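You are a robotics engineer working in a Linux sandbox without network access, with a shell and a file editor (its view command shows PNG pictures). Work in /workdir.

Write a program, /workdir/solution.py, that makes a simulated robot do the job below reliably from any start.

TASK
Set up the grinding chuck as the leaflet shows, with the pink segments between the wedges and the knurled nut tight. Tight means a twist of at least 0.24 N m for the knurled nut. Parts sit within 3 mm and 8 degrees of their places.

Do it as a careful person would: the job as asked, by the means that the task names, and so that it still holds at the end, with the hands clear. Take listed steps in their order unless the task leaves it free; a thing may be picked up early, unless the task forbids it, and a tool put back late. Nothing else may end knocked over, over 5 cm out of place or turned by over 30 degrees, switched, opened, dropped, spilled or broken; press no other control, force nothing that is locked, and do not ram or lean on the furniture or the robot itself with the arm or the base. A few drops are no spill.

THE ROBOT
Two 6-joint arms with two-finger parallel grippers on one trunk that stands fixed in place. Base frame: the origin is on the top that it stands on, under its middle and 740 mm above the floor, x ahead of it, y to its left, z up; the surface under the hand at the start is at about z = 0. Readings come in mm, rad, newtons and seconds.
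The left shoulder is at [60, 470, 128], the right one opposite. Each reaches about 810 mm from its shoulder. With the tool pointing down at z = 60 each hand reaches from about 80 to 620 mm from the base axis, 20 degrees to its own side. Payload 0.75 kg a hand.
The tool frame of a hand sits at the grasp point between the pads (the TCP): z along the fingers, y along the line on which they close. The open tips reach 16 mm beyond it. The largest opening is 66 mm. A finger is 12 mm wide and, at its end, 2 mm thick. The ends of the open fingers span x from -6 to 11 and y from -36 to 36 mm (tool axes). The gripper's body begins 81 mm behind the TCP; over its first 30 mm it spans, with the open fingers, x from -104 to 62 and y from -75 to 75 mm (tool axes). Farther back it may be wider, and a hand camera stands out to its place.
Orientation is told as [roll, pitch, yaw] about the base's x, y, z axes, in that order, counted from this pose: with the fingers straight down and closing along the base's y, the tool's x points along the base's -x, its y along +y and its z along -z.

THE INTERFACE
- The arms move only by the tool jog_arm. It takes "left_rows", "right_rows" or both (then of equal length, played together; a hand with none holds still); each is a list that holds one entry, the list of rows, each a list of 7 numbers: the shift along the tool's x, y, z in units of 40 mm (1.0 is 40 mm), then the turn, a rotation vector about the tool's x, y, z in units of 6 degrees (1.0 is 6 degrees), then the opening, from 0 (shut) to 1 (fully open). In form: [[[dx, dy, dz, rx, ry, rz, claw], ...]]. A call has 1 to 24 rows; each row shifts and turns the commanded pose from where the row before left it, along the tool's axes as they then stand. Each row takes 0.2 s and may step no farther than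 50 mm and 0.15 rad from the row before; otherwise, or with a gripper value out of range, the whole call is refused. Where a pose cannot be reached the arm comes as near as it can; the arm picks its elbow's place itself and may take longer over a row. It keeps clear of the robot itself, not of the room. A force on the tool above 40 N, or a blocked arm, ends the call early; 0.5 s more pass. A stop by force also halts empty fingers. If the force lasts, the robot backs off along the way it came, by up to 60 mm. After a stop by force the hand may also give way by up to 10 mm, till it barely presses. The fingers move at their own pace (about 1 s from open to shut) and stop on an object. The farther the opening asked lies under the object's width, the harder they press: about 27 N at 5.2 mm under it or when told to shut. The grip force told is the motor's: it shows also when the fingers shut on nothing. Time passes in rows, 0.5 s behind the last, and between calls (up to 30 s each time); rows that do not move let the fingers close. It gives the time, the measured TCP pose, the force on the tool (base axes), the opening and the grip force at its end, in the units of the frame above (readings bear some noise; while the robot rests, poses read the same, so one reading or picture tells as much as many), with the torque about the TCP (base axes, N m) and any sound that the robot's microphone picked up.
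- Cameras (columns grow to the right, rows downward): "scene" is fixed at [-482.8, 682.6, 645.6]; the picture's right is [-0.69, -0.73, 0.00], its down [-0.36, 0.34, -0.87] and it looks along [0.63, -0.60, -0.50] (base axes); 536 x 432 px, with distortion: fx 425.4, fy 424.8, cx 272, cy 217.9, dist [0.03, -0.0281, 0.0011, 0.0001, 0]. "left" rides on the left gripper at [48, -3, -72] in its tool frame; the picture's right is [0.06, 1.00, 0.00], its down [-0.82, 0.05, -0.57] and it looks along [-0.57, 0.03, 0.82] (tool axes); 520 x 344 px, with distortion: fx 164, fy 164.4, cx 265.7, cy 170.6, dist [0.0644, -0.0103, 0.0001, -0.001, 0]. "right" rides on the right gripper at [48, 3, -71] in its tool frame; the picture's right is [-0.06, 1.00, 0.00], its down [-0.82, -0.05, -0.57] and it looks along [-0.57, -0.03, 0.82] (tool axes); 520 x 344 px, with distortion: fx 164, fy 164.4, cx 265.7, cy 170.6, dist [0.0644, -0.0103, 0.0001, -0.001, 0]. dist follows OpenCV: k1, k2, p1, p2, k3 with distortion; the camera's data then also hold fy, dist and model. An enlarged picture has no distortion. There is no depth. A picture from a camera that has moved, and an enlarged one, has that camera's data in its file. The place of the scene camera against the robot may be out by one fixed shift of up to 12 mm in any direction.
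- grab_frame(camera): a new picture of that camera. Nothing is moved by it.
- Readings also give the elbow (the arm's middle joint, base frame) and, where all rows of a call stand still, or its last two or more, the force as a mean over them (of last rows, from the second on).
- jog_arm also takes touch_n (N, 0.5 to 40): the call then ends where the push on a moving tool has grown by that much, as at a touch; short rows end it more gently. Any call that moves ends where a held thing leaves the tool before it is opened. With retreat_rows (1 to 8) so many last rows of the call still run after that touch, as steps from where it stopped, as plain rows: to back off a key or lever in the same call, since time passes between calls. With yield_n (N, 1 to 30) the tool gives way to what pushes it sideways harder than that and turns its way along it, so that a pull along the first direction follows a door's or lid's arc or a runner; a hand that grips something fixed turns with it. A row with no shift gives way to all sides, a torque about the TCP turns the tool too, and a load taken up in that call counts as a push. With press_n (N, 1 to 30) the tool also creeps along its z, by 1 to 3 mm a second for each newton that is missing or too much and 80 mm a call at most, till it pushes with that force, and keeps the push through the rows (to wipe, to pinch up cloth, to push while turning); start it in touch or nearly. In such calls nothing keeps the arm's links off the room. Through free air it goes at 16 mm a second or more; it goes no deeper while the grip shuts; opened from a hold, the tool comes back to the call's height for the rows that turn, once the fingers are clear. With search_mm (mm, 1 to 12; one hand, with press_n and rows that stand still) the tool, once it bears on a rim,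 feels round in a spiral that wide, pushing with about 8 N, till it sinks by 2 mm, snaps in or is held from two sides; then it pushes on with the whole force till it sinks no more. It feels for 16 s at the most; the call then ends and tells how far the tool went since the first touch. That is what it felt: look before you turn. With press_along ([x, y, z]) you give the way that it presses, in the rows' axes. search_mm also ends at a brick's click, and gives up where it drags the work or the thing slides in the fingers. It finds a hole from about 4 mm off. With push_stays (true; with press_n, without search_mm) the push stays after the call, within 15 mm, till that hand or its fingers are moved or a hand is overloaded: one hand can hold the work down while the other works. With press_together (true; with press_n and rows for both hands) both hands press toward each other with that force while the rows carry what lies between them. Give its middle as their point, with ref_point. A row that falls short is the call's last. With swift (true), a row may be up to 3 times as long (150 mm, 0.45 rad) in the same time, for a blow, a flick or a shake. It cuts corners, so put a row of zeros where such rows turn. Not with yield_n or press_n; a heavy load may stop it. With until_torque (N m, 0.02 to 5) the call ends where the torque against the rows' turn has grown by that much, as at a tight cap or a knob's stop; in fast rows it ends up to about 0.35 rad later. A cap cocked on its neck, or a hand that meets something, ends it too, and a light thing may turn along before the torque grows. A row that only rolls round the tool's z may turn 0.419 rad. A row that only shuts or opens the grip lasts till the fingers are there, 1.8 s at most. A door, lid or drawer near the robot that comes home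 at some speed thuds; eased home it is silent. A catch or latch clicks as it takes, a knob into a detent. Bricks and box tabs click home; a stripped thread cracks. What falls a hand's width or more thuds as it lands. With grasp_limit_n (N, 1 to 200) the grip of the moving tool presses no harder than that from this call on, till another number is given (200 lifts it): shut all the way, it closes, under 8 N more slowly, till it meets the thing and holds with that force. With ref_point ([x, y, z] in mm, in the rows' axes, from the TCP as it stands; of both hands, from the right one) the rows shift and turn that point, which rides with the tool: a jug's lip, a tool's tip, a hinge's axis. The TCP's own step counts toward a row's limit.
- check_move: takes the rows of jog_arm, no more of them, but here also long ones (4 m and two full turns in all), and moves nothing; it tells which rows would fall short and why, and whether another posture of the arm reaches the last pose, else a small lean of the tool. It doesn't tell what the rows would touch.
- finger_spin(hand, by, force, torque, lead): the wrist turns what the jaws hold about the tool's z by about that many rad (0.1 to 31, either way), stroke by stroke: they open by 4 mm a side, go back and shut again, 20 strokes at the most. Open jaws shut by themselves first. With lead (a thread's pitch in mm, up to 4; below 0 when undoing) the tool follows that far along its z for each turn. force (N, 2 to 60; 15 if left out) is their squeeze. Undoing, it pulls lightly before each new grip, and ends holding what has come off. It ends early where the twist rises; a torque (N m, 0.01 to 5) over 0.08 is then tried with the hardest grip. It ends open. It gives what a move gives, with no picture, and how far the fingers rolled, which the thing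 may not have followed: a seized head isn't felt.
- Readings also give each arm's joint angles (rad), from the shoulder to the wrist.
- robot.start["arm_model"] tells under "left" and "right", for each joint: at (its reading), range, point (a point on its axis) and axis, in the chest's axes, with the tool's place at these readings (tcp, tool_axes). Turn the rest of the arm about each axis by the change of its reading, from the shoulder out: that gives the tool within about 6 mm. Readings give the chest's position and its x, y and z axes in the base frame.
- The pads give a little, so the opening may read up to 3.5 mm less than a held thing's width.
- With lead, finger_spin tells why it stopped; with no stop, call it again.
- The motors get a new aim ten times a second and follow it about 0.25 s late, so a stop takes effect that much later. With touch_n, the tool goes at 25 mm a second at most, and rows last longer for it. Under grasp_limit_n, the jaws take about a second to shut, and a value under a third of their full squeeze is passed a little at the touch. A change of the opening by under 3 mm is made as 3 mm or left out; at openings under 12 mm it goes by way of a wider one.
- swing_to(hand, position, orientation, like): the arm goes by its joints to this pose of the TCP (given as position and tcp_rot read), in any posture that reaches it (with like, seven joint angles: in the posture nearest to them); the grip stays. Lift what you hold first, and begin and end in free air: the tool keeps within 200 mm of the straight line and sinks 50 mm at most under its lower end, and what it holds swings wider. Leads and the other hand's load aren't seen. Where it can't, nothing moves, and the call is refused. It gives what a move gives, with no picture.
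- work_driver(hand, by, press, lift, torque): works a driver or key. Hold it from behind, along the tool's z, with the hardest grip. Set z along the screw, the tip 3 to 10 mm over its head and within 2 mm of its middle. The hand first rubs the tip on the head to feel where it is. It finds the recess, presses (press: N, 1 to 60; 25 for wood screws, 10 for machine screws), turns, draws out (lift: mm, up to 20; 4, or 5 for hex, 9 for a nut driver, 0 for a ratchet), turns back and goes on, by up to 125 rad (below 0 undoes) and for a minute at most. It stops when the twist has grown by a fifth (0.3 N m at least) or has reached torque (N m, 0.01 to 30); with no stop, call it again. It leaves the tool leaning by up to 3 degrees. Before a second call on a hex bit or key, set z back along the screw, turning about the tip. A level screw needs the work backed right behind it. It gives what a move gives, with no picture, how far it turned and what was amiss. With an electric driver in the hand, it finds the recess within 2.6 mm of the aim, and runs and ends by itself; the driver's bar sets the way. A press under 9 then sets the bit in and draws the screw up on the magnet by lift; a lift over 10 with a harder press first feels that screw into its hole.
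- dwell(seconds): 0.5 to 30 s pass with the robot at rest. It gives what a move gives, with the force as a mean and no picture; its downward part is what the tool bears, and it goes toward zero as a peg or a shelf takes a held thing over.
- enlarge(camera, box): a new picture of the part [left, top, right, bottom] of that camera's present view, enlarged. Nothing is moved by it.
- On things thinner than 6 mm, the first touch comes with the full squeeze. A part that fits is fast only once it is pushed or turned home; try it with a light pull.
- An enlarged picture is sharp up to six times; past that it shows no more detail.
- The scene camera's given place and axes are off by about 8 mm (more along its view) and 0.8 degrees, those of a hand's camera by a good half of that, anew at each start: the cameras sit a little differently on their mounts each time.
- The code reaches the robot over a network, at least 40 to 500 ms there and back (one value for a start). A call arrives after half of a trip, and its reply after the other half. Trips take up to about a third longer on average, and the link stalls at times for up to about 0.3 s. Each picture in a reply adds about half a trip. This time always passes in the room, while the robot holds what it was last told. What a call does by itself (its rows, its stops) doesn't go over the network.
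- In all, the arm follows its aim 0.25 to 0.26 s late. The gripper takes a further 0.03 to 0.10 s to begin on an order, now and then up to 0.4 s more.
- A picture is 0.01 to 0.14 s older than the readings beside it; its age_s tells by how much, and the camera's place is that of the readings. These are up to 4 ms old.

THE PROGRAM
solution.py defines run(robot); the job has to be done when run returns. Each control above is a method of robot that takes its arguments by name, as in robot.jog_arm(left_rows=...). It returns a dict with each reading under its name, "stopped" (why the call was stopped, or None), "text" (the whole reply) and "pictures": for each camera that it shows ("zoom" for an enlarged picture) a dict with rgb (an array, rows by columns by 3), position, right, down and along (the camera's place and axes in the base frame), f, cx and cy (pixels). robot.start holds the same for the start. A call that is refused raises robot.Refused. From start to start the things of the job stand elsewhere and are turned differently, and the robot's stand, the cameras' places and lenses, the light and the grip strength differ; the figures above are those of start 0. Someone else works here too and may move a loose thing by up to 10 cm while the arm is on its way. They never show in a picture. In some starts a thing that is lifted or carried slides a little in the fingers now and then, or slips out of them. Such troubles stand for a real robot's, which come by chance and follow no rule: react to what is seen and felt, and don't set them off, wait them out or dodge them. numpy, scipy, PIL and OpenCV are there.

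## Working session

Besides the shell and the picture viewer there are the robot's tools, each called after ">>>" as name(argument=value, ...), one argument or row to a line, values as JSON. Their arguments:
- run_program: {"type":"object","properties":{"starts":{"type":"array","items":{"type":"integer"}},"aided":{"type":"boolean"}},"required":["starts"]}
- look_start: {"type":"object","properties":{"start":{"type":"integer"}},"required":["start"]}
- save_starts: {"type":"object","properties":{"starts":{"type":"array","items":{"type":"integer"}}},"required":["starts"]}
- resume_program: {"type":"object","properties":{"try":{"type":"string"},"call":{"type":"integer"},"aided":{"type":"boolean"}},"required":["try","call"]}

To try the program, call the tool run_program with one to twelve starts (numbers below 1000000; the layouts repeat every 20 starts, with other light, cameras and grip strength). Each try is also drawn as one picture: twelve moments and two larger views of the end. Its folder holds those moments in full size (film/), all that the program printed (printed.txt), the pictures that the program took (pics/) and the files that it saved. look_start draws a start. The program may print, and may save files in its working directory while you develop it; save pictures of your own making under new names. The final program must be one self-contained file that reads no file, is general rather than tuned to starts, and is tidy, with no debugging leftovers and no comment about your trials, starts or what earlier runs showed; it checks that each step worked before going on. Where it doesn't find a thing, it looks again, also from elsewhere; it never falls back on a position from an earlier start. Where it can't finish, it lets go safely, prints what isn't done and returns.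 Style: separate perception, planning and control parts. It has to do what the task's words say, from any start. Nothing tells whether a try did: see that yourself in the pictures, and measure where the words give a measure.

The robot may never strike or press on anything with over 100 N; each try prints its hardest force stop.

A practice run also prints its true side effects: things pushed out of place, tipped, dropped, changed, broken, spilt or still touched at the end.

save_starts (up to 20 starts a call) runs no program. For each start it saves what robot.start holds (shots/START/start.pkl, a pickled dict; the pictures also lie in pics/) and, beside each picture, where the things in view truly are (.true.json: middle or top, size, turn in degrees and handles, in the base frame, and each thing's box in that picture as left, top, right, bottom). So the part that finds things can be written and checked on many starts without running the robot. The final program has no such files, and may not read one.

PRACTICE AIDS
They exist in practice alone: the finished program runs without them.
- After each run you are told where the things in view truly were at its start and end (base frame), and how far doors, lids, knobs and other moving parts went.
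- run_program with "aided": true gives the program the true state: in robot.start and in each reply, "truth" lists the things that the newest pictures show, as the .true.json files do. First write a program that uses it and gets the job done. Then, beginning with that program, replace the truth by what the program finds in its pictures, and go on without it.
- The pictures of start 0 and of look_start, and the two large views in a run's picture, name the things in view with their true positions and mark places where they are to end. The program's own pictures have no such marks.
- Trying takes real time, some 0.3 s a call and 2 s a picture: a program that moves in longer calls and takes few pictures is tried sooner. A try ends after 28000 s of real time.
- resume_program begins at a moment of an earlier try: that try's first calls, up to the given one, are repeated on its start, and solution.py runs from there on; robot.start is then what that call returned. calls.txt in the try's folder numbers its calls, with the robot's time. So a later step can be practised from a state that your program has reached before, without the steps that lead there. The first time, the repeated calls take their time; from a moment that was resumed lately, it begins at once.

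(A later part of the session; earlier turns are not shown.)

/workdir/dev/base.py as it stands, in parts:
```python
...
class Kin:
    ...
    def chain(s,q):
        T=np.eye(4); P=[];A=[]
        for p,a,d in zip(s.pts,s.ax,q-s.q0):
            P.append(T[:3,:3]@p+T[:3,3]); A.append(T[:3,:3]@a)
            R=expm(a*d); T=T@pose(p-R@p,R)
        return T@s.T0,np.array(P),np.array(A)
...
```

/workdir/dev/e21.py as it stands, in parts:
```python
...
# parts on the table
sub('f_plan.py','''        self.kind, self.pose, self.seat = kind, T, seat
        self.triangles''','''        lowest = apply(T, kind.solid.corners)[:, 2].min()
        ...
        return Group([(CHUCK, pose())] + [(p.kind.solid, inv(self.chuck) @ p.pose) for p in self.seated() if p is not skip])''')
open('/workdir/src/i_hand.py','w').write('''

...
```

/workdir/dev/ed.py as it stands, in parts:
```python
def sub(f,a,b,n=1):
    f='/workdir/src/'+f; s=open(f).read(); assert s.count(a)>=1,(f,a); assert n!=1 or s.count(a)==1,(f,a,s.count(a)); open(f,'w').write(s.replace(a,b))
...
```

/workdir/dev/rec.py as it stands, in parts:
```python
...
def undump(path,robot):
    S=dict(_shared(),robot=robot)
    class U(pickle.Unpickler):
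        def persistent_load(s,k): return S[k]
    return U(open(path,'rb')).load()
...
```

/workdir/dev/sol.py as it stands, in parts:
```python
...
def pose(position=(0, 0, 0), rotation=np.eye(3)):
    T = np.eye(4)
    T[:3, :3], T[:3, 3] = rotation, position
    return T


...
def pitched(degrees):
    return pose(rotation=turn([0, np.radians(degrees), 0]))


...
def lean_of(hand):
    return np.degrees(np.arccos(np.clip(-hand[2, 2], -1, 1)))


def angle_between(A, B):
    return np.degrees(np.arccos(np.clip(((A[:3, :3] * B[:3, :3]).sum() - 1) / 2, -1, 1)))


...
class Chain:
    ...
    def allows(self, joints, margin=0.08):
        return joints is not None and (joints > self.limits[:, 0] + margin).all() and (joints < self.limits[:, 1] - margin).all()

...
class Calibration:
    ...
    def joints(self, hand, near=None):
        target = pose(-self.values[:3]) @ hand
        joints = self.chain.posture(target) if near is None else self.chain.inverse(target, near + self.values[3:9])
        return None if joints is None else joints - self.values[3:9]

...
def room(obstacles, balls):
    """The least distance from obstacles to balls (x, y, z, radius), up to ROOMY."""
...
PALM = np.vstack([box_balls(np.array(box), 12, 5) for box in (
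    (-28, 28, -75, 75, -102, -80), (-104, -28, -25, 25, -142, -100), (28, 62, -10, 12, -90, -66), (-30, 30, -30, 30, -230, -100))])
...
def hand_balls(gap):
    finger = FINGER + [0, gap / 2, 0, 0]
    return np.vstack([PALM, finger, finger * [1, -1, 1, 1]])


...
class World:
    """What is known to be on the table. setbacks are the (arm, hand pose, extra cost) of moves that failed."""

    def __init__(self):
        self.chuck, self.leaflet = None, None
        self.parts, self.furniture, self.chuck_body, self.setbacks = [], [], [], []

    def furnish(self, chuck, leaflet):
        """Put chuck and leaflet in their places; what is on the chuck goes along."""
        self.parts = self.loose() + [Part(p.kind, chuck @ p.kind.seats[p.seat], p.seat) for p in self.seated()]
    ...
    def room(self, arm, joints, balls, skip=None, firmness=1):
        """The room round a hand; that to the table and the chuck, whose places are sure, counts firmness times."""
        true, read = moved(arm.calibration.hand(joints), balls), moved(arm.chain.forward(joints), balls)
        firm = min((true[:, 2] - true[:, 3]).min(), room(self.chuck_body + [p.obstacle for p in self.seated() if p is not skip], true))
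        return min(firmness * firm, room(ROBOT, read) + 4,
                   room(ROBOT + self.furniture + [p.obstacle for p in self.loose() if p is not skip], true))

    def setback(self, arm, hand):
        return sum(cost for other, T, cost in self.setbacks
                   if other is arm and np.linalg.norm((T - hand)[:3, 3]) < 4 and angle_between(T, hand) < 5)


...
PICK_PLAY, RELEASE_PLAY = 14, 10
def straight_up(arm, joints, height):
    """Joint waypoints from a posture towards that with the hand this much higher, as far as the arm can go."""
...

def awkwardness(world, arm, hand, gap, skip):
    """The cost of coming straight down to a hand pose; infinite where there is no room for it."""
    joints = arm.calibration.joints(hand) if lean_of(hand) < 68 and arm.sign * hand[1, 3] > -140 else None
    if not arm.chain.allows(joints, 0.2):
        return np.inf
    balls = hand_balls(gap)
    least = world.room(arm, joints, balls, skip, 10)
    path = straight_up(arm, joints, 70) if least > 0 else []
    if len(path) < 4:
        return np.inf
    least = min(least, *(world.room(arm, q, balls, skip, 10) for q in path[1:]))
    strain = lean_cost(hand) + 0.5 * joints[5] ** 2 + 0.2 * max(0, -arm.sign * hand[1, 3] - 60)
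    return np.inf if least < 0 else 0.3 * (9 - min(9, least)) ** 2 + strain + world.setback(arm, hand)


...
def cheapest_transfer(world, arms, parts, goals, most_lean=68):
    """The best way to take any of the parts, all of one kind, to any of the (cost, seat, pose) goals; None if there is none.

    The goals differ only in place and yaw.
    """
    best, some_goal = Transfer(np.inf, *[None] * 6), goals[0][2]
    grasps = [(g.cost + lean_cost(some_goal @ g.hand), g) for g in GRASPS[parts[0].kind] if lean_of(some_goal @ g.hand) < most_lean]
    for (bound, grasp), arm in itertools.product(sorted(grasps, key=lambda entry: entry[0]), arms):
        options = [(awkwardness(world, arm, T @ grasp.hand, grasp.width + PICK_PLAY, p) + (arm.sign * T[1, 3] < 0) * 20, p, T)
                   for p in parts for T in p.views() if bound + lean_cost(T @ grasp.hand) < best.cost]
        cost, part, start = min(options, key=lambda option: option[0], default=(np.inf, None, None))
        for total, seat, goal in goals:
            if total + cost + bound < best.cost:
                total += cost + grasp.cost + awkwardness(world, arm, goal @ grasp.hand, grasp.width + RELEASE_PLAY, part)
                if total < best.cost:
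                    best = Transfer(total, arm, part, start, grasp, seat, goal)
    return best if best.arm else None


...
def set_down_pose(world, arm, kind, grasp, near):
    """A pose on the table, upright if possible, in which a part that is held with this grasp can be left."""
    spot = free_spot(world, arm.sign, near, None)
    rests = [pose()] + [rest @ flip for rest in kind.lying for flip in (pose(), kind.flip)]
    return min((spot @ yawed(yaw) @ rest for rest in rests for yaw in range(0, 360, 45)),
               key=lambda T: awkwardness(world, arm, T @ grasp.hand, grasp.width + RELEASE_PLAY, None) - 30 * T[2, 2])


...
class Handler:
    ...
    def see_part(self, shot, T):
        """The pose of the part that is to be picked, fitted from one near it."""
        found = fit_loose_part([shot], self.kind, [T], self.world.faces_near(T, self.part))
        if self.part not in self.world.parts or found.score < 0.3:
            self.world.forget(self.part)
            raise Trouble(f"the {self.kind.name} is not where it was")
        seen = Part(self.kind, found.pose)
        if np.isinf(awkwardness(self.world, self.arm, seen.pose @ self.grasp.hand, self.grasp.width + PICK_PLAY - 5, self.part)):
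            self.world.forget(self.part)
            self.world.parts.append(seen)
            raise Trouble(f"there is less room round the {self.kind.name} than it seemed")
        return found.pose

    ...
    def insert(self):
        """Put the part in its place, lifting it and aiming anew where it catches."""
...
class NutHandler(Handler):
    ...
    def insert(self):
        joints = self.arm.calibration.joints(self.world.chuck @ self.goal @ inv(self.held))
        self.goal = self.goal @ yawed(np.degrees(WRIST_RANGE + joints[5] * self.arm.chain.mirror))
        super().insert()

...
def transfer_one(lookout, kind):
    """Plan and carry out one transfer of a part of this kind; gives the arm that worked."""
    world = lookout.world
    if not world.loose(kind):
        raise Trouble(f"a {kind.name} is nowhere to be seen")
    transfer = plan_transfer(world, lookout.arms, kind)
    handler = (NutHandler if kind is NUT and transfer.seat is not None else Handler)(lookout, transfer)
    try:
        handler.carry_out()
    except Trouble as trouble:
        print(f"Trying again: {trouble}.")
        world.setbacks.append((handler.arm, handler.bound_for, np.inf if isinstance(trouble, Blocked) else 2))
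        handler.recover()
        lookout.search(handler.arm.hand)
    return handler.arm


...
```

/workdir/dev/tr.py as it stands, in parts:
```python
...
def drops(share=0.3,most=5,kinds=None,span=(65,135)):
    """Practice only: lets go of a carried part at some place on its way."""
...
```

```bash
cd /workdir; rm -rf runs/*/pics; for s in 25 27 29 30; do echo "--- $s"; grep -E "DROP|examine|->|TROUBLE|STOP|seat None|end t|False" runs/027_start$s/trace.txt | grep -vE "on purpose|torque grew" | cut -c1-130 | head -45; done
```

```text
--- 25
167 DROP steel wedge [  -9.1 -113. ] 66
175  examine wedge [ 199.8 -126.9   11.1] lean 0 low 0.0 flat True
182   -> wedge [ 199.1 -126.4   11.1] lean 0 low 0.0 flat True 0.79 TRUTH [196.0, -127.0, 11.0] 180
268 TROUBLE in see_part : the steel wedge is not where it was score 0.03
268  recover 34.8 False
274  examine wedge [  41.1 -180.4   11. ] lean 0 low 0.0 flat True
281   -> wedge [  40.3 -179.4   11. ] lean 0 low -0.0 flat True 0.75 TRUTH [37.0, -179.0, 11.0] 0
294  STOP stopped in row 5 (right hand): the held thing left the tool; the commanded  [0.2, -2.4, -0.4] [  39.  -175.8   48.6]
294 TROUBLE in pick : the right arm stopped in row 5 (right hand): the held thing left the tool score 0.71
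300  examine wedge [  34.8 -177.7   11. ] lean 0 low -0.0 flat True
307   -> wedge [  34.1 -177.2   11. ] lean 0 low 0.0 flat True 0.74 TRUTH [31.0, -177.0, 11.0] 0
324 DROP steel wedge [-63.1 -84. ] 64
332  examine wedge [105.1 -86.7  11. ] lean 0 low 0.0 flat True
339   -> wedge [105.2 -86.2  11. ] lean 0 low 0.0 flat True 0.78 TRUTH [102.0, -86.0, 11.0] 0
868 end t 1156 cpu 74
--- 27
128 DROP steel wedge [ -36.8 -110.9] 53
136  examine wedge [ 126.  -108.2   11. ] lean 0 low -0.0 flat True
143   -> wedge [ 125.6 -108.2   11. ] lean 0 low -0.0 flat True 0.86 TRUTH [129.0, -107.0, 11.0] 0
157 DROP steel wedge [ -35.2 -108.6] 59
165  examine wedge [ 124.3 -110.7   11.1] lean 0 low 0.0 flat True
172   -> wedge [ 124.6 -110.6   11. ] lean 0 low 0.0 flat True 0.86 TRUTH [128.0, -110.0, 11.0] 0
213 TROUBLE in see_part : the steel wedge is not where it was score 0.07
213  recover 35.0 False
219  examine wedge [ 72.6 -64.5  11.1] lean 0 low 0.0 flat True
226   -> wedge [ 72.8 -64.   11. ] lean 0 low -0.0 flat True 0.86 TRUTH [77.0, -63.0, 11.0] 0
307 DROP steel wedge [-63.  -46.3] 70
315  seat wedge 1 False 0.2 255 [-2.1 -1.6  0.6 -0.6 -0.3  0.6]
324  examine wedge [-24.2 -62.   10.1] lean 90 low 0.0 flat True
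325 TROUBLE in jog : the right arm fell short of its target score 0.63
326 TROUBLE in jog : the right arm fell short of its target score 0.63
327 TROUBLE in jog : the right arm fell short of its target score 0.63
327   -> 0.63 TRUTH [-21.0, -61.0, 10.0] 90
329 TROUBLE in jog : the right arm fell short of its target score 0.63
329  recover 35.0 False
336 TROUBLE in jog : the right arm fell short of its target score 0.63
336  recover 35.0 False
388 == steel wedge right seat None tilt 45 45 width 27 from [-24.2 -62.   10.1] up -0.01 t 660
860 end t 1442 cpu 69
--- 29
200 DROP steel wedge [ -30.5 -178.3] 68
211  examine wedge [ 114.  -230.7   10. ] lean 90 low 0.0 flat True
218   -> wedge [ 113.3 -228.4   10. ] lean 90 low 0.0 flat True 0.73 TRUTH [116.0, -228.0, 10.0] 90
285 == steel wedge right seat None tilt 35 55 width 27 from [ 113.3 -228.4   10. ] up 0.0 t 405
292 TROUBLE in see_part : the steel wedge is not where it was score 0.18
292  recover 41.0 False
298  examine wedge [ 164.  -273.2   10. ] lean 90 low 0.0 flat True
305   -> wedge [ 162.6 -272.3   10. ] lean 90 low 0.0 flat True 0.75 TRUTH [166.0, -271.0, 10.0] 90
305 == steel wedge right seat None tilt 45 45 width 27 from [ 162.6 -272.3   10. ] up 0.0 t 448
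342  STOP stopped in row 7 (right hand): the held thing left the tool; the commanded  [0.7, 1.5, 2.4] [ 174.3 -248.2  128.5]
342 TROUBLE in travel : the right arm stopped in row 7 (right hand): the held thing left the tool score 0.76
348  examine wedge [ 196.2 -285.2   10.7] lean 91 low 0.0 flat True
355   -> wedge [ 195.  -284.9   10.6] lean 90 low 0.0 flat True 0.8 TRUTH [198.0, -283.0, 10.0] 90
355 == steel wedge right seat None tilt 35 55 width 30 from [ 195.  -284.9   10.6] up 0.01 t 535
505 DROP pink segment [-58.9  89.7] 104
513  examine segment [60.3 81.3 10.6] lean 90 low 0.0 flat True
520   -> segment [60.1 83.1 10.6] lean 90 low 0.0 flat True 0.82 TRUTH [63.0, 83.0, 10.0] 90
634 == pink segment left seat None tilt 0 0 width 41 from [60.1 83.1 10.6] up 0.0 t 934
639 TROUBLE in see_part : there is less room round the pink segment than it seemed score 0.84
639  recover 54.8 False
643 == pink segment left seat None tilt 0 0 width 41 from [60.3 83.2 10.6] up -0.0 t 954
648 TROUBLE in see_part : there is less room round the pink segment than it seemed score 0.75
648  recover 54.8 False
652 == pink segment left seat None tilt 0 0 width 41 from [60.5 82.9 10.7] up 0.0 t 973
657 TROUBLE in see_part : there is less room round the pink segment than it seemed score 0.84
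657  recover 54.8 False
661 == pink segment left seat None tilt 0 0 width 41 from [60.4 83.2 10.6] up -0.0 t 992
666 TROUBLE in see_part : there is less room round the pink segment than it seemed score 0.76
666  recover 54.8 False
670 == pink segment left seat None tilt 0 0 width 41 from [60.6 82.9 10.7] up 0.01 t 1011
675 TROUBLE in see_part : there is less room round the pink segment than it seemed score 0.84
675  recover 54.8 False
679 == pink segment left seat None tilt 0 0 width 41 from [60.3 83.1 10.5] up -0.0 t 1030
683 TROUBLE in see_part : there is less room round the pink segment than it seemed score 0.84
683  recover 54.8 False
687 == pink segment left seat None tilt 0 0 width 41 from [60.5 83.2 10.6] up -0.0 t 1043
692 TROUBLE in see_part : there is less room round the pink segment than it seemed score 0.77
692  recover 54.8 False
696 == pink segment left seat None tilt 0 0 width 41 from [60.6 82.9 10.7] up 0.0 t 1062
701 TROUBLE in see_part : there is less room round the pink segment than it seemed score 0.84
701  recover 54.8 False
705 == pink segment left seat None tilt 0 0 width 41 from [60.3 83.2 10.5] up -0.0 t 1081
710 TROUBLE in see_part : there is less room round the pink segment than it seemed score 0.78
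710  recover 54.8 False
714 == pink segment left seat None tilt 0 0 width 41 from [60.8 82.9 10.7] up 0.0 t 1101
--- 30
117 TROUBLE in see_part : the steel wedge is not where it was score 0.04
117  recover 34.8 False
124  examine wedge [  30.8 -201.5   11. ] lean 0 low -0.0 flat True
131   -> wedge [  29.9 -199.1   11. ] lean 0 low -0.0 flat True 0.84 TRUTH [30.0, -200.0, 11.0] 0
496 DROP pink segment [-56.4 112.4] 94
505  examine segment [106.9  64.6  32. ] lean 0 low 0.0 flat True
512   -> segment [107.   64.6  32. ] lean 0 low 0.0 flat True 0.76 TRUTH [107.0, 65.0, 32.0] 0
625 DROP thick washer [ -16.1 -239.5] 94
633  examine washer [ 152.5 -288.5   12. ] lean 58 low 0.0 flat False
640   -> washer [ 151.8 -287.    11.9] lean 57 low 0.0 flat False 0.79 TRUTH [152.0, -287.0, 12.0] 57
640 == thick washer right seat None tilt 12 45 width 24 from [ 151.8 -287.    11.9] up 0.55 t 1047
815 end t 1359 cpu 60
```

```bash
cd /workdir/dev; awk '$1>=714 && $1<=800' ../runs/027_start29/trace.txt | cut -c1-150 | head -24; cat > /tmp/a.py <<'EOF'
import sys; sys.path.insert(0,'/workdir/dev')
from st import *
h=rec.undump('/workdir/runs/027_start29/state_652.pkl',None); w=h.world; arm=h.arm
for dx,dy,a in ((0,0,0),(0.5,0,0),(-.5,0,0),(0,.5,0),(0,-.5,0),(0,0,1),(0,0,-1)):
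    hand=h.start@h.grasp.hand; hand=pose([dx,dy,0])@hand@pitched(a); j=arm.calibration.joints(hand)
    out=[]
    for gap in (h.grasp.width+14,h.grasp.width+9):
        b=hand_balls(gap); path=straight_up(arm,j,70)
        out+=[round(awkwardness(w,arm,hand,gap,h.part),1),[round(float(w.room(arm,q,b,h.part,10)),1) for q in path]]
    print(dx,dy,a,out,np.round(j,2).tolist())
print(arm.chain.limits.T)
EOF
python3 /tmp/a.py
```

```text
714 == pink segment left seat None tilt 0 0 width 41 from [60.8 82.9 10.7] up 0.0 t 1101
719 TROUBLE in see_part : there is less room round the pink segment than it seemed score 0.85
719  recover 54.8 False
723 == pink segment left seat None tilt 12 12 width 41 from [60.5 83.1 10.5] up -0.0 t 1120
727  part 0.79 [-1.4 -0.1  0.2  0.   0.1 -0.1]
730  part 0.87 [-0.5 -0.3  0.7  0.   0.1  0. ]
737  held 0.87 [-0.   0.2 -0.1  0.5  0.  -0.1] 40.0
739  held 0.77 [ 0.   0.1 -0.1  0.5 -0.   0.1] 40.0
739  aim [11.   0.9 -1.1  0.  -0.4  0.1] chuck 0.6 [-0.1 -0.4 -0.6 -0.  -0.5 -0.1]
742  lower -1.5 [0.6, -0.8, 8.4]
745 == pink segment left seat None tilt 35 55 width 41 from [100.  180.   10.5] up -0.0 t 1154
749  part 0.85 [-0.8  0.7  0.1 -0.1 -0.1 -0. ]
752  part 0.82 [-0.7  1.3  0.3  0.1  0.1 -0.1]
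758  STOP stopped in row 7 (left hand): the held thing left the tool; the commanded p [-2.7, -1.8, 0.5] [ 99.5 196.1  47.3]
758 TROUBLE in pick : the left arm stopped in row 7 (left hand): the held thing left the tool score 0.82
758  recover 0.0 True
761  search ['pink segment']
767  take_in - + seg(95,180)
767  examine segment [ 95.3 180.2  10.6] lean 90 low 0.0 flat True
774   -> segment [ 95.8 181.4  10.6] lean 90 low 0.0 flat True 0.8 TRUTH [98.0, 182.0, 10.0] 90
774 == pink segment left seat None tilt 35 55 width 41 from [ 95.8 181.4  10.6] up 0.0 t 1205
779  part 0.84 [-0.9  1.7 -0.2  0.2 -0.2  0. ]
782  part 0.81 [-0.7  1.5  0.4  0.1  0.1 -0.1]
789  held 0.81 [-0.1  0.3  0.3  0.1 -0.2 -0. ] 40.0
0 0 0 [np.float64(5.2), [6.6, 10.0, 10.0, 10.0], inf, [-6.7, 10.0, 10.0, 10.0]] [1.51, 0.26, 1.93, 0.06, 0.94, 1.74]
0.5 0 0 [np.float64(13.4), [3.3, 10.0, 10.0, 10.0], inf, [-10.3, 10.0, 10.0, 10.0]] [1.51, 0.26, 1.93, 0.06, 0.94, 1.74]
-0.5 0 0 [np.float64(3.5), [10.0, 10.0, 10.0, 10.0], inf, [-3.2, 10.0, 10.0, 10.0]] [1.51, 0.26, 1.93, 0.06, 0.94, 1.74]
0 0.5 0 [np.float64(14.6), [2.9, 10.0, 10.0, 10.0], inf, [-6.0, 10.0, 10.0, 10.0]] [1.51, 0.26, 1.93, 0.06, 0.94, 1.74]
0 -0.5 0 [np.float64(3.5), [10.0, 10.0, 10.0, 10.0], inf, [-4.8, 10.0, 10.0, 10.0]] [1.51, 0.26, 1.92, 0.06, 0.94, 1.74]
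0 0 1 [np.float64(25.6), [0.4, 10.0, 10.0, 10.0], inf, [-11.2, 10.0, 10.0, 10.0]] [1.5, 0.26, 1.93, 0.08, 0.94, 1.72]
0 0 -1 [np.float64(3.6), [10.0, 10.0, 10.0, 10.0], inf, [-2.2, 10.0, 10.0, 10.0]] [1.52, 0.26, 1.92, 0.04, 0.94, 1.76]
[[-3.1 -1.8  0.  -3.1 -1.8 -3.1]
 [ 3.1  1.2  3.1  3.1  2.2  3.1]]
```

```bash
cd /workdir; cat > /tmp/e7.py <<'EOF'
import sys; sys.path.insert(0,'/workdir/dev')
from ed import *
sub('f_plan.py','''def awkwardness(world, arm, hand, gap, skip):
    """The cost of coming straight down to a hand pose; infinite where there is no room for it."""
    joints = arm.calibration.joints(hand) if lean_of(hand) < 68 and arm.sign * hand[1, 3] > -140 else None
    if not arm.chain.allows(joints, 0.2):
        return np.inf
    balls = hand_balls(gap)
    least = world.room(arm, joints, balls, skip, 10)
''','''def awkwardness(world, arm, T, grasp, play, skip):
    """The cost of coming straight down to hold a part at T, the fingers wider by play; infinite where there is no room."""
    hand = T @ grasp.hand
    joints = arm.calibration.joints(hand) if lean_of(hand) < 68 and arm.sign * hand[1, 3] > -140 else None
    if not arm.chain.allows(joints, 0.2):
        return np.inf
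    balls = hand_balls(grasp.width + play)
    least = world.room(arm, joints, np.vstack([balls, hand_balls(grasp.width)[len(PALM):]]), skip, 10)
''')
sub('f_plan.py','awkwardness(world, arm, T @ grasp.hand, grasp.width + PICK_PLAY, p)','awkwardness(world, arm, T, grasp, PICK_PLAY, p)')
sub('f_plan.py','awkwardness(world, arm, goal @ grasp.hand, grasp.width + RELEASE_PLAY, part)','awkwardness(world, arm, goal, grasp, RELEASE_PLAY, part)')
sub('f_plan.py','awkwardness(world, arm, T @ grasp.hand, grasp.width + RELEASE_PLAY, None)','awkwardness(world, arm, T, grasp, RELEASE_PLAY, None)')
sub('i_hand.py','awkwardness(self.world, self.arm, seen.pose @ self.grasp.hand, self.grasp.width + PICK_PLAY - 5, self.part)','awkwardness(self.world, self.arm, seen.pose, self.grasp, PICK_PLAY - 5, self.part)')
sub('f_plan.py','''        return sum(cost for other, T, cost in self.setbacks
                   if other is arm and np.linalg.norm((T - hand)[:3, 3]) < 4 and angle_between(T, hand) < 5)
''','''        """The extra cost of a hand pose at which the arm has failed; it grows fast with the number of failures."""
        return 2 * sum(weight for other, T, weight in self.setbacks
                       if other is arm and np.linalg.norm((T - hand)[:3, 3]) < 4 and angle_between(T, hand) < 5) ** 2
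''')
sub('f_plan.py','(arm, hand pose, extra cost)','(arm, hand pose, weight)')
sub('i_hand.py','np.inf if isinstance(trouble, Blocked) else 2','np.inf if isinstance(trouble, Blocked) else 1')
EOF
python3 /tmp/e7.py && python3 dev/build.py; grep -n awkwardness dev/*.py | grep -v sol.py | grep -v final | cut -c1-120; cat dev/u6.py | head -30; cat dev/pl.py | head -40
```

```text
dev/e21.py:203:        if np.isinf(awkwardness(self.world, self.arm, seen.pose @ self.grasp.hand, self.grasp.width + PIC
dev/w1.py:11:    if min(r)>-6: print(round(yaw_of(H)),round(lean_of(H)),H[:3,2],q,a.chain.allows(q,.2),np.array(r),round
from load import *
# planning on the true layouts
for s in map(int,sys.argv[1:]):
    class R: start=pickle.load(open(f'/workdir/shots/{s}/start.pkl','rb'))
    arms=[Arm(R,x) for x in('right','left')]; w=World(); T=lay.truth(s); P=lambda t:yawed(t['yaw'],[*t['centre'][:2],0])
    w.furnish(yawed(s*7,[165,-50*(s in(8,10)),0]),([P(t)@yawed(90)@pose([-96.5,0,0]) for t in T if t['name']=='leaflet']+[pose([275,0,0])])[0])
    w.parts=[Part(SH[t['name']],P(t)) for t in T if t['name'] in SH]; out=[]; t0=time.time(); tr=0
    for a in arms: a.joints=a.calibration.joints(hand_down([175,a.sign*330,250],-a.sign*90))
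    for kind in KINDS:
        for _ in range(9):
            if not w.loose(kind): break
            try:
                p=plan_transfer(w,arms,kind); a=p.arm; a.gap=p.grasp.width+14; t1=time.time()
                H=p.start@p.grasp.hand; r1=plan_route(w,a,raised(H,max(45,100-H[2,3]))); w.parts.remove(p.part); a.gap=p.grasp.width
                a.joints=a.calibration.joints(raised(H,25)); r2=plan_route(w,a,raised(p.goal@p.grasp.hand,kind.entry+9),apply(inv(p.grasp.hand),kind.solid.points[::4])); tr+=time.time()-t1
            except Trouble as e: out.append(f'FAIL {e} {[(q.pose[:2,3],yaw_of(q.pose)) for q in w.loose(kind)]} {p.seat} {lean_of(p.grasp.hand)}'); break
            w.parts.append(Part(kind,p.goal,p.seat)); a.joints=a.calibration.joints(raised(p.goal@p.grasp.hand,50))
            top=max(a.calibration.hand(q)[2,3] for q in r2)-p.grasp.hand[2,3]
            out.append(f"{kind.name.split()[1][:2]}{p.cost:.0f}"+(f"/t{lean_of(p.grasp.hand):.0f}" if lean_of(p.grasp.hand)>1 else '')+('' if p.seat is not None else 'STAGE')+('E' if p.grasp.cost>13.9 else '')+f"h{top:.0f}")
    print(s,' '.join(out),round(time.time()-t0,1),round(tr,1))
import cv2,numpy as np
def scatter(x,y,c=None,label='',W=600,H=420):
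    im=np.full((H,W,3),255,np.uint8); x0,x1,y0,y1=x.min(),x.max(),y.min(),y.max()
    X=lambda v:int(45+(v-x0)/(x1-x0+1e-9)*(W-60)); Y=lambda v:int(H-25-(v-y0)/(y1-y0+1e-9)*(H-45))
    def ticks(a,b):
        s=10**np.floor(np.log10((b-a)/4)); s*=5 if (b-a)/s>20 else 2 if (b-a)/s>10 else 1
        return np.arange(np.ceil(a/s)*s,b,s)
    for t in ticks(x0,x1): cv2.line(im,(X(t),15),(X(t),H-20),(220,)*3); cv2.putText(im,f'{t:g}',(X(t)-12,H-6),0,.4,(0,0,0))
    for t in ticks(y0,y1): cv2.line(im,(40,Y(t)),(W,Y(t)),(220,)*3); cv2.putText(im,f'{t:g}',(2,Y(t)+4),0,.4,(0,0,0))
    c=np.zeros(len(x)) if c is None else c
    C=cv2.applyColorMap(((c-c.min())/(np.ptp(c)+1e-9)*255).astype(np.uint8)[:,None],cv2.COLORMAP_JET)[:,0]
    for a,b,k in zip(x,y,C): cv2.circle(im,(X(a),Y(b)),3,k.tolist(),-1)
    cv2.putText(im,f'{label} (blue {c.min():.0f} .. red {c.max():.0f})',(50,12),0,.45,(0,0,0)); return im
def save(ims,path='/workdir/v/a.png'):
    ims=ims+[ims[0]*0]*(len(ims)%2); cv2.imwrite(path,np.vstack([np.hstack(ims[i:i+2]) for i in range(0,len(ims),2)]))
```

```bash
cd /workdir/dev; export OMP_NUM_THREADS=1; (timeout 560 python3 u6.py 0 1 2 3 4 5 6 7 8 9 > /tmp/o1 2>&1 &  timeout 560 python3 u6.py 10 11 12 13 14 15 16 17 18 19 > /tmp/o2 2>&1; wait); cat /tmp/o1 /tmp/o2 | sed -E 's/h[0-9]+//g' | cut -c1-200
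cat > ../solution.py <<'EOF'
import sys; sys.path.insert(0,'/workdir/dev')
import tr
def run(robot): tr.run(robot,extra=tr.drops(0.35,4,None,(50,100)))
EOF
```

```text
0 we3 we3 we2 we1 we1 we6/t24 se0 se2 se2 se0 se1 se2/t12 cl2 wa4 nu0 6.7 4.2
1 we0 we2 we2 we1 we8/t12 we10/t24STAGE we3/t12 se1 se2 se2 se1 se23/t12 se15/t35STAGE se0 cl2 wa14/t12 nu1 8.0 4.4
2 we4 we3 we2 we1 we1 we5/t12 se1 se2 se2 se1 se1 se6/t12 cl2 wa5 nu0 6.6 3.7
3 we0 we1 we2 we1 we1 we1 se3 se3 se2 se1 se1 se20/t12STAGEE se0 cl2 wa13/t12 nu0 8.4 4.6
4 we1 we2 we3 we3 we5/t12 we0 se1 se3 se2 se1 se1 se15/t35STAGE se1 cl2 wa4 nu0 7.7 4.5
5 we4 we3 we2 we1 we0 we5/t12 se0 se1 se1 se1 se0 se1 cl2 nu0 5.8 3.9
6 we1 we3 we2 we1 we0 we27/t35STAGEE we1 se3 se3 se1 se1 se0 se0 cl2 wa16/t24 nu6 9.9 6.2
7 we2 we3 we4 we2 we2 we17/t12 se2 se3 se1 se1 se3/t12 cl2 wa4 nu0 6.6 3.5
8 we0 we4 we2 we3/t12 we3/t12 we5/t12 se3 se2 se2 se8 se13/t12 se21/t35 cl2 wa14/t24 nu0 8.1 3.9
9 we1 we3 we3 we3 we2 we6/t12 se3 se2 se2 se3 se3/t12 se6/t12 cl2 wa13/t12 nu0 7.6 4.3
10 we1 we1 we2 we1 we1 we1 se4/t12 se2 se3 se4 se12/t12 se13/t12 cl2 wa5 nu0 7.1 3.9
11 we1 we3 we2 we3/t12 we4 we3/t12 se1 se3 se2 se1 se7/t24 se16/t12 cl2 wa4 nu0 7.0 3.9
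12 we3 we2 we3 we1 we1 we11/t12 se2 se3 se2 se1 se1 se6/t12 cl2 wa4 nu0 6.5 3.7
13 we1 we2 we2 we1 we1 we6/t24 se1 se3 se1 se2 se8/t24 se0 cl2 wa5 nu1 6.7 4.5
14 we1 we3 we2 we1 we0 we8 se0 se3 se3 se2 se5/t12 se9/t24STAGE se3 cl2 wa5 nu0 8.6 4.2
15 we0 we3 we2 we1 we0 we3/t12 se3 se3 se1 se1 se0 se6/t24 cl2 wa15/t24 nu0 6.8 4.0
16 we0 we3 we1 we2 we0 we1 se0 se3 se2 se1 se0 se1 cl2 wa5 nu0 6.2 3.9
17 we3/t12 we3 we1 we2 we0 we19/t35 se3 se3 se2 se1 se3/t12 se6/t24 cl2 wa5 nu0 7.4 4.5
18 we1 we3 we2 we1 we1 we3/t12 se1 se2 se2 se0 se1 se0 cl2 wa5 nu0 6.7 4.1
19 we0 we3 we2 we1 we3/t12 we3/t12 se4 se2 se2 se1 se1 se6/t24 cl2 wa4 nu0 7.3 4.0
```

>>> run_program(
  starts=[22,34,35,37,38],
  aided=true,
)

```text
start 22: the program ran to its end; ended at 555 s after 281 calls; force stops 0; side effects: none; picture: runs/028_start22/film.png
truly, at the start (base frame, mm): steel wedge middle [31.0, -162.0, 11.0], turned -7.0 degrees; grinding segment middle [27.0, 138.0, 32.0], turned 28.0 degrees; steel wedge middle [82.0, -206.0, 11.0], turned -16.0 degrees; grinding segment middle [23.0, 206.0, 32.0], turned -9.0 degrees; steel wedge middle [86.0, -261.0, 11.0], turned 3.0 degrees; grinding segment middle [48.0, 339.0, 32.0], turned -15.0 degrees; steel wedge middle [203.0, -129.0, 11.0], turned -22.0 degrees; grinding segment middle [215.0, 147.0, 32.0], turned -35.0 degrees; steel wedge middle [130.0, -230.0, 11.0], turned -33.0 degrees; grinding segment middle [161.0, 191.0, 32.0], turned -20.0 degrees; steel wedge middle [112.0, -318.0, 11.0], turned -27.0 degrees; grinding segment middle [139.0, 259.0, 32.0], turned -82.0 degrees; star clamp middle [257.0, 308.0, 8.0], turned 161.0 degrees; thick washer middle [139.0, -129.0, 4.0], turned -36.0 degrees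; knurled nut middle [213.0, -241.0, 8.0], turned -69.0 degrees; leaflet middle [376.0, -49.0, 133.0], turned -87.0 degrees
truly, at the end (base frame, mm): steel wedge middle [132.0, -46.0, 30.0], turned 137.0 degrees; grinding segment middle [27.0, 138.0, 32.0], turned 28.0 degrees; steel wedge middle [-16.0, -219.0, 11.0], turned -3.0 degrees; grinding segment middle [23.0, 206.0, 32.0], turned -9.0 degrees; steel wedge middle [113.0, -30.0, 25.0], turned -150.0 degrees; grinding segment middle [48.0, 339.0, 32.0], turned -15.0 degrees; steel wedge middle [165.0, -60.0, 25.0], turned -93.0 degrees; grinding segment middle [215.0, 147.0, 32.0], turned -35.0 degrees; steel wedge middle [98.0, -223.0, 11.0], turned -180.0 degrees; grinding segment middle [161.0, 191.0, 32.0], turned -20.0 degrees; steel wedge middle [112.0, -318.0, 11.0], turned -27.0 degrees; grinding segment middle [139.0, 259.0, 32.0], turned -82.0 degrees; star clamp middle [257.0, 308.0, 8.0], turned 161.0 degrees; thick washer middle [139.0, -129.0, 4.0], turned -36.0 degrees; knurled nut middle [213.0, -241.0, 8.0], turned -69.0 degrees; leaflet middle [376.0, -49.0, 133.0], turned -87.0 degrees
Trying again: dropped on purpose.
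Trying again: the steel wedge is not where it was.
Trying again: dropped on purpose.
Trying again: there is less room round the steel wedge than it seemed.
Trying again: there is less room round the steel wedge than it seemed.
Giving up: there is no room to grasp the steel wedge.
Not done: 3 x steel wedge not in place.
Not done: 6 x pink segment not in place.
Not done: 1 x star clamp not in place.
Not done: 1 x thick washer not in place.
Not done: 1 x knurled nut not in place.
Not done: the nut is not known to be tight; it took 0.00 N m.

start 34: the program ran to its end; ended at 1820 s after 875 calls; force stops 0; side effects: none; picture: runs/028_start34/film.png
truly, at the start (base frame, mm): steel wedge middle [22.0, -106.0, 11.0], turned 27.0 degrees; grinding segment middle [34.0, 78.0, 32.0], turned -15.0 degrees; steel wedge middle [172.0, -209.0, 11.0], turned -1.0 degrees; grinding segment middle [20.0, 244.0, 32.0], turned 12.0 degrees; steel wedge middle [58.0, -254.0, 11.0], turned 19.0 degrees; grinding segment middle [155.0, 237.0, 32.0], turned 5.0 degrees; steel wedge middle [112.0, -124.0, 11.0], turned -125.0 degrees; grinding segment middle [206.0, 182.0, 32.0], turned -109.0 degrees; steel wedge middle [168.0, -124.0, 11.0], turned -28.0 degrees; grinding segment middle [25.0, 179.0, 32.0], turned -24.0 degrees; steel wedge middle [130.0, -297.0, 11.0], turned -19.0 degrees; grinding segment middle [158.0, 332.0, 32.0], turned -8.0 degrees; star clamp middle [270.0, 332.0, 8.0], turned 113.0 degrees; thick washer middle [276.0, -318.0, 4.0], turned -20.0 degrees; knurled nut middle [228.0, -242.0, 8.0], turned -75.0 degrees
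truly, at the end (base frame, mm): steel wedge middle [165.0, -60.0, 25.0], turned -89.0 degrees; grinding segment middle [195.0, -52.0, 46.0], turned -59.0 degrees; steel wedge middle [165.0, 60.0, 25.0], turned 90.0 degrees; grinding segment middle [135.0, -51.0, 46.0], turned -120.0 degrees; steel wedge middle [113.0, -30.0, 25.0], turned -149.0 degrees; grinding segment middle [135.0, 52.0, 46.0], turned 120.0 degrees; steel wedge middle [114.0, 30.0, 25.0], turned 150.0 degrees; grinding segment middle [106.0, 0.0, 46.0], turned 180.0 degrees; steel wedge middle [217.0, 30.0, 25.0], turned 30.0 degrees; grinding segment middle [225.0, 0.0, 46.0], turned 0.0 degrees; steel wedge middle [217.0, -30.0, 25.0], turned -30.0 degrees; grinding segment middle [196.0, 52.0, 46.0], turned 60.0 degrees; star clamp middle [165.0, -1.0, 44.0], turned 30.0 degrees; thick washer middle [276.0, -318.0, 4.0], turned -20.0 degrees; knurled nut middle [228.0, -242.0, 8.0], turned -75.0 degrees; leaflet middle [385.0, -12.0, 133.0], turned -94.0 degrees
Trying again: dropped on purpose.
Trying again: dropped on purpose.
Trying again: dropped on purpose.
Trying again: dropped on purpose.
Trying again: the left arm stopped in row 9 (left hand): the held thing left the tool.
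Trying again: the left arm stopped in row 5 (left hand): the held thing left the tool.
Giving up: there is no room to grasp the thick washer.
Not done: 1 x thick washer not in place.
Not done: 1 x knurled nut not in place.
Not done: the nut is not known to be tight; it took 0.00 N m.

start 35: the program ran to its end; ended at 834 s after 482 calls; force stops 0; side effects: none; picture: runs/028_start35/film.png
truly, at the start (base frame, mm): steel wedge middle [164.0, -112.0, 11.0], turned 137.0 degrees; grinding segment middle [5.0, 159.0, 32.0], turned -8.0 degrees; steel wedge middle [67.0, -179.0, 11.0], turned 30.0 degrees; grinding segment middle [0.0, 96.0, 32.0], turned 3.0 degrees; steel wedge middle [10.0, -260.0, 11.0], turned 33.0 degrees; grinding segment middle [-9.0, 317.0, 32.0], turned 4.0 degrees; steel wedge middle [107.0, -126.0, 11.0], turned 13.0 degrees; grinding segment middle [145.0, 214.0, 32.0], turned -4.0 degrees; steel wedge middle [240.0, -193.0, 11.0], turned 27.0 degrees; grinding segment middle [138.0, 148.0, 32.0], turned 31.0 degrees; steel wedge middle [170.0, -183.0, 11.0], turned -32.0 degrees; grinding segment middle [83.0, 238.0, 32.0], turned 40.0 degrees; star clamp middle [236.0, 293.0, 8.0], turned 92.0 degrees; thick washer middle [41.0, -68.0, 4.0], turned -14.0 degrees; knurled nut middle [264.0, -290.0, 8.0], turned -62.0 degrees; leaflet middle [384.0, -20.0, 133.0], turned -92.0 degrees
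truly, at the end (base frame, mm): steel wedge middle [114.0, -30.0, 25.0], turned -150.0 degrees; grinding segment middle [5.0, 159.0, 32.0], turned -8.0 degrees; steel wedge middle [68.0, -32.0, 11.0], turned 131.0 degrees; grinding segment middle [0.0, 96.0, 32.0], turned 3.0 degrees; steel wedge middle [217.0, -30.0, 25.0], turned -30.0 degrees; grinding segment middle [-9.0, 317.0, 32.0], turned 4.0 degrees; steel wedge middle [165.0, 60.0, 25.0], turned 90.0 degrees; grinding segment middle [145.0, 214.0, 32.0], turned -4.0 degrees; steel wedge middle [113.0, 30.0, 25.0], turned 150.0 degrees; grinding segment middle [138.0, 148.0, 32.0], turned 31.0 degrees; steel wedge middle [165.0, -59.0, 25.0], turned -89.0 degrees; grinding segment middle [83.0, 238.0, 32.0], turned 40.0 degrees; star clamp middle [236.0, 293.0, 8.0], turned 92.0 degrees; thick washer middle [99.0, -180.0, 4.0], turned -14.0 degrees; knurled nut middle [264.0, -290.0, 8.0], turned -62.0 degrees; leaflet middle [384.0, -20.0, 133.0], turned -92.0 degrees
Trying again: the steel wedge is not where it was.
Trying again: dropped on purpose.
Trying again: dropped on purpose.
Trying again: dropped on purpose.
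Giving up: there is no room to grasp the steel wedge.
Not done: 1 x steel wedge not in place.
Not done: 6 x pink segment not in place.
Not done: 1 x star clamp not in place.
Not done: 1 x thick washer not in place.
Not done: 1 x knurled nut not in place.
Not done: the nut is not known to be tight; it took 0.00 N m.

start 37: the program ran to its end; ended at 633 s after 371 calls; force stops 0; side effects: none; picture: runs/028_start37/film.png
truly, at the start (base frame, mm): grinding segment middle [14.0, 82.0, 32.0], turned -10.0 degrees; steel wedge middle [189.0, -259.0, 11.0], turned -25.0 degrees; grinding segment middle [24.0, 172.0, 32.0], turned 21.0 degrees; steel wedge middle [45.0, -297.0, 11.0], turned -178.0 degrees; grinding segment middle [35.0, 254.0, 32.0], turned -25.0 degrees; steel wedge middle [220.0, -141.0, 11.0], turned -78.0 degrees; grinding segment middle [97.0, 124.0, 32.0], turned -23.0 degrees; steel wedge middle [80.0, -211.0, 11.0], turned -11.0 degrees; grinding segment middle [98.0, 200.0, 32.0], turned 3.0 degrees; steel wedge middle [33.0, -207.0, 11.0], turned -5.0 degrees; grinding segment middle [23.0, 328.0, 32.0], turned -8.0 degrees; star clamp middle [201.0, 213.0, 8.0], turned -92.0 degrees; thick washer middle [310.0, -286.0, 4.0], turned -127.0 degrees; knurled nut middle [245.0, -260.0, 8.0], turned -86.0 degrees; leaflet middle [390.0, 18.0, 133.0], turned -89.0 degrees; chuck body middle [165.0, 0.0, 34.0], turned -90.0 degrees
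truly, at the end (base frame, mm): steel wedge middle [132.0, -48.0, 29.0], turned 59.0 degrees; grinding segment middle [14.0, 82.0, 32.0], turned -10.0 degrees; steel wedge middle [113.0, 30.0, 25.0], turned 150.0 degrees; grinding segment middle [24.0, 172.0, 32.0], turned 21.0 degrees; steel wedge middle [125.0, -158.0, 13.0], turned -146.0 degrees; grinding segment middle [35.0, 254.0, 32.0], turned -25.0 degrees; steel wedge middle [113.0, -29.0, 25.0], turned -150.0 degrees; grinding segment middle [97.0, 124.0, 32.0], turned -23.0 degrees; steel wedge middle [165.0, 60.0, 25.0], turned 90.0 degrees; grinding segment middle [98.0, 200.0, 32.0], turned 3.0 degrees; steel wedge middle [165.0, -59.0, 25.0], turned -93.0 degrees; grinding segment middle [23.0, 328.0, 32.0], turned -8.0 degrees; star clamp middle [201.0, 213.0, 8.0], turned -92.0 degrees; thick washer middle [310.0, -286.0, 4.0], turned -127.0 degrees; knurled nut middle [245.0, -260.0, 8.0], turned -86.0 degrees; leaflet middle [390.0, 18.0, 133.0], turned -89.0 degrees
Trying again: dropped on purpose.
Trying again: dropped on purpose.
Trying again: dropped on purpose.
Trying again: dropped on purpose.
Giving up: there is no room to grasp the steel wedge.
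Not done: 2 x steel wedge not in place.
Not done: 6 x pink segment not in place.
Not done: 1 x star clamp not in place.
Not done: 1 x thick washer not in place.
Not done: 1 x knurled nut not in place.
Not done: the nut is not known to be tight; it took 0.00 N m.

start 38: the program ran to its end; ended at 1157 s after 876 calls; force stops 0; side effects: none; picture: runs/028_start38/film.png
truly, at the start (base frame, mm): steel wedge middle [37.0, -118.0, 11.0], turned 26.0 degrees; grinding segment middle [14.0, 114.0, 32.0], turned -109.0 degrees; steel wedge middle [44.0, -232.0, 11.0], turned 14.0 degrees; grinding segment middle [44.0, 180.0, 32.0], turned -25.0 degrees; steel wedge middle [3.0, -204.0, 11.0], turned 1.0 degrees; grinding segment middle [-9.0, 195.0, 32.0], turned -27.0 degrees; steel wedge middle [177.0, -169.0, 11.0], turned 19.0 degrees; grinding segment middle [143.0, 130.0, 32.0], turned 3.0 degrees; steel wedge middle [229.0, -150.0, 11.0], turned -125.0 degrees; grinding segment middle [204.0, 134.0, 32.0], turned -18.0 degrees; steel wedge middle [143.0, -310.0, 11.0], turned -60.0 degrees; grinding segment middle [1.0, 259.0, 32.0], turned -21.0 degrees; star clamp middle [198.0, 247.0, 8.0], turned 0.0 degrees; thick washer middle [205.0, -246.0, 4.0], turned 168.0 degrees; knurled nut middle [262.0, -242.0, 8.0], turned -69.0 degrees; leaflet middle [387.0, 30.0, 133.0], turned -88.0 degrees
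truly, at the end (base frame, mm): steel wedge middle [216.0, -30.0, 25.0], turned -30.0 degrees; grinding segment middle [105.0, 0.0, 46.0], turned -179.0 degrees; steel wedge middle [165.0, -60.0, 25.0], turned -90.0 degrees; grinding segment middle [195.0, 51.0, 46.0], turned 60.0 degrees; steel wedge middle [217.0, 30.0, 25.0], turned 31.0 degrees; grinding segment middle [195.0, -52.0, 46.0], turned -60.0 degrees; steel wedge middle [113.0, -30.0, 25.0], turned -149.0 degrees; grinding segment middle [135.0, 51.0, 46.0], turned 121.0 degrees; steel wedge middle [113.0, 29.0, 25.0], turned 150.0 degrees; grinding segment middle [225.0, 0.0, 46.0], turned 0.0 degrees; steel wedge middle [165.0, 60.0, 25.0], turned 90.0 degrees; grinding segment middle [135.0, -50.0, 46.0], turned -120.0 degrees; star clamp middle [165.0, -1.0, 44.0], turned -30.0 degrees; knurled nut middle [165.0, 0.0, 67.0], turned 38.0 degrees; leaflet middle [387.0, 30.0, 133.0], turned -88.0 degrees; chuck body middle [165.0, 0.0, 34.0], turned -90.0 degrees
Trying again: dropped on purpose.
Trying again: dropped on purpose.
Trying again: dropped on purpose.
Trying again: dropped on purpose.
Trying again: the thick washer is not where it was.
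```

```bash
cd /workdir; rm -rf runs/*/pics; for s in 22 34 35 37; do echo "--- $s"; grep -E "DROP|examine|->|TROUBLE|STOP|seat None|end t|seat.*False|leaflet" runs/028_start$s/trace.txt | grep -vE "on purpose|torque grew" | cut -c1-130 | tail -22; done; grep take_in runs/028_start34/trace.txt | grep was; grep leaflet runs/028_start34/trace.txt
```

```text
--- 22
77 chuck [169.4   0.5   0.    0.    0.   -0.3] leaflet [285.8 -53.   -0.3  -0.1   0.1   2.4] 15 wed(115,-317) nut(216,-241) wed(89
163 DROP steel wedge [-33.4 -39.6] 95
177 TROUBLE in see_part : the steel wedge is not where it was score 0.06
183  examine wedge [ -11.3 -217.6   11.1] lean 0 low -0.0 flat True
190   -> wedge [ -12.6 -217.    11.1] lean 0 low 0.0 flat True 0.69 TRUTH [-16.0, -219.0, 11.0] 0
205 DROP steel wedge [-15.2 -96.6] 63
212  seat wedge 5 False 0.25 256 [-1.2 -0.1 -2.1 -1.   1.4  1.1]
221  examine wedge [153.1 -96.8  11.2] lean 1 low 0.0 flat True
228   -> wedge [152.8 -96.7  11.1] lean 1 low 0.0 flat True 0.79 TRUTH [149.0, -97.0, 11.0] 0
228  examine wedge [131.  -49.3  16.8] lean 97 low 0.0 flat False
235   -> wedge [135.5 -44.8  30.5] lean 41 low 14.5 flat False 0.82 TRUTH [132.0, -46.0, 30.0] 139
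235 == steel wedge right seat None tilt 9 35 width 20.3 from [135.5 -44.8  30.5] up 0.76 t 399
240 TROUBLE in see_part : there is less room round the steel wedge than it seemed score 0.84
250 TROUBLE in see_part : there is less room round the steel wedge than it seemed score 0.83
256  seat wedge 5 False 0.26 256 [-1.6  0.3 -1.1 -0.   1.7  1.9]
256 == steel wedge right seat None tilt 1 0 width 20.5 from [152.8 -96.7  11.1] up 1.0 t 468
281 end t 555 cpu 120
--- 34
253   -> wedge [127.6 -67.3  34.7] lean 0 low 23.7 flat False 0.83 TRUTH [135.0, -68.0, 35.0] 0
339 DROP steel wedge [ 30.1 -66.5] 68
346  seat wedge 4 False hidden
355  examine washer [191.3 -57.6   4. ] lean 0 low 0.0 flat True
362   -> 0.32 TRUTH [276.0, -318.0, 4.0] 0
394  examine washer [173.1 -64.2   4. ] lean 0 low 0.0 flat True
401   -> washer [165.8 -72.   12. ] lean 89 low 0.0 flat False 0.45 TRUTH [276.0, -318.0, 4.0] 0
412  examine washer [198.2 -52.4   4. ] lean 0 low 0.0 flat True
419   -> 0.34 TRUTH [276.0, -318.0, 4.0] 0
422  examine wedge [185.  -55.   31.1] lean 45 low 15.1 flat False
429   -> wedge [184.2 -54.2  29.6] lean 45 low 13.6 flat False 0.83 TRUTH [192.0, -55.0, 30.0] 135
629  STOP stopped in row 9 (left hand): the held thing left the tool; the commanded p [-0.3, 0.9, -1.8] [138.3 181.3 121.9]
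629 TROUBLE in travel : the left arm stopped in row 9 (left hand): the held thing left the tool score 0.74
635  examine segment [111.6 167.9  11.6] lean 93 low 0.0 flat False
642   -> segment [111.6 169.3  10.4] lean 90 low 0.0 flat True 0.77 TRUTH [121.0, 168.0, 10.0] 90
739 == pink segment left seat None tilt 35 55 width 38 from [111.6 169.3  10.4] up 0.01 t 1573
753  STOP stopped in row 5 (left hand): the held thing left the tool; the commanded p [1.0, 2.6, 0.0] [ 94.6 170.   42. ]
753 TROUBLE in pick : the left arm stopped in row 5 (left hand): the held thing left the tool score 0.75
760  examine segment [110.  166.6  10.3] lean 90 low 0.0 flat True
767   -> segment [110.1 167.8  10.2] lean 90 low 0.0 flat True 0.77 TRUTH [119.0, 167.0, 10.0] 90
767 == pink segment left seat None tilt 45 45 width 38 from [110.1 167.8  10.2] up 0.0 t 1637
875 end t 1819 cpu 265
--- 35
77 chuck [166.3   0.6   0.    0.    0.    0.2] leaflet [291.1 -15.2  -0.    0.    0.   -2.1] 15 nut(266,-291) wed(13,-260) wed(70,
148 TROUBLE in see_part : the steel wedge is not where it was score 0.02
155  examine wedge [  49.2 -123.8   11.1] lean 0 low 0.0 flat True
162   -> wedge [  48.7 -123.2   11. ] lean 0 low -0.0 flat True 0.79 TRUTH [47.0, -124.0, 11.0] 0
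177 DROP steel wedge [-109.4  -53.7] 51
187  examine wedge [ 70.2 -31.3  11.1] lean 0 low 0.0 flat True
195   -> wedge [ 69.3 -31.3  11. ] lean 0 low 0.0 flat True 0.84 TRUTH [68.0, -32.0, 11.0] 180
282 DROP steel wedge [ 31.2 -80. ] 58
289  seat wedge 0 False 0.21 254 [-3.   0.2  0.9 -0.9 -0.3  1. ]
298  examine wedge [ 199.5 -101.9   12.9] lean 90 low 0.0 flat True
305   -> wedge [ 199.5 -101.6   12.9] lean 90 low 0.0 flat True 0.78 TRUTH [198.0, -103.0, 13.0] 90
305 == steel wedge right seat None tilt 12 12 width 20.5 from [ 199.5 -101.6   12.9] up 0.0 t 453
327 == steel wedge right seat None tilt 37 55 width 20.5 from [ 160.  -200.    12.9] up 0.0 t 515
365 DROP steel wedge [ -3.6 -91.2] 56
372  seat wedge 0 False 0.23 255 [-2.8  0.1  0.7 -0.9 -0.3  0.9]
389  examine wedge [ 197.  -180.    12.9] lean 90 low 0.0 flat True
396   -> wedge [ 195.1 -178.6   10.1] lean 91 low 0.0 flat True 0.77 TRUTH [193.0, -179.0, 10.0] 90
396 == steel wedge right seat None tilt 45 45 width 27 from [ 195.1 -178.6   10.1] up 0.01 t 646
456 == thick washer right seat None tilt 24 24 width 24 from [ 43.7 -68.2   4.1] up 1.0 t 756
482 end t 834 cpu 151
--- 37
78 chuck [163.8  -0.5   0.    0.    0.    0.4] leaflet [293.6  17.8  -0.1  -0.    0.    0.8] 15 was(309,-287) wed(45,-299) wed(189
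92 DROP steel wedge [-35.8 -89.1] 65
99  seat wedge 2 False 0.26 251 [-4.3 -3.7  1.   2.1  1.  -3.9]
108  examine wedge [128.7 -90.3  11.1] lean 0 low -0.0 flat True
115   -> wedge [127.6 -90.5  11.1] lean 0 low -0.0 flat True 0.85 TRUTH [129.0, -90.0, 11.0] 0
129 DROP steel wedge [-30.3 -75.2] 55
136  seat wedge 2 False 0.24 250 [-4.  -2.5  0.3  2.   0.9 -2.2]
153  examine wedge [ 123.9 -160.1   12.9] lean 90 low 0.0 flat True
160   -> wedge [ 123.3 -159.3   12.9] lean 90 low 0.0 flat True 0.72 TRUTH [125.0, -158.0, 13.0] 90
311 DROP steel wedge [ -52.6 -156.4] 65
320  examine wedge [  31.7 -110.1   11. ] lean 0 low 0.0 flat True
328   -> wedge [  31.3 -109.2   11. ] lean 0 low -0.0 flat True 0.78 TRUTH [32.0, -108.0, 11.0] 0
344 DROP steel wedge [-41.3 -34.3] 71
352  seat wedge 0 False 0.28 282 [ 2.6 -0.6 -0.2 -0.5  1.1 -0.3]
361  examine wedge [129.  -52.5  25.8] lean 92 low 9.9 flat False
368   -> wedge [130.8 -48.3  28.6] lean 90 low 14.0 flat False 0.83 TRUTH [132.0, -48.0, 29.0] 90
371 end t 633 cpu 98
77  take_in - + wed(166,-209) nut(221,-241) was(270,-317)
355  take_in - + was(191,-58)
394  take_in - + was(173,-64)
412  take_in - + was(198,-52)
77 chuck [156.4   1.    0.    0.    0.    0.7] leaflet [281.5  -4.1  -0.1   0.    0.   -3.2] 15 wed(52,-256) wed(124,-299) wed(166,-209) was(270,-317) nut(221,-241) wed(160,-123) wed(15,-107) wed(105,-124) seg(149,332) cla(260,333) seg(12,243) seg(146,238) seg(15,178) seg(196,183) seg(27,77)
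```

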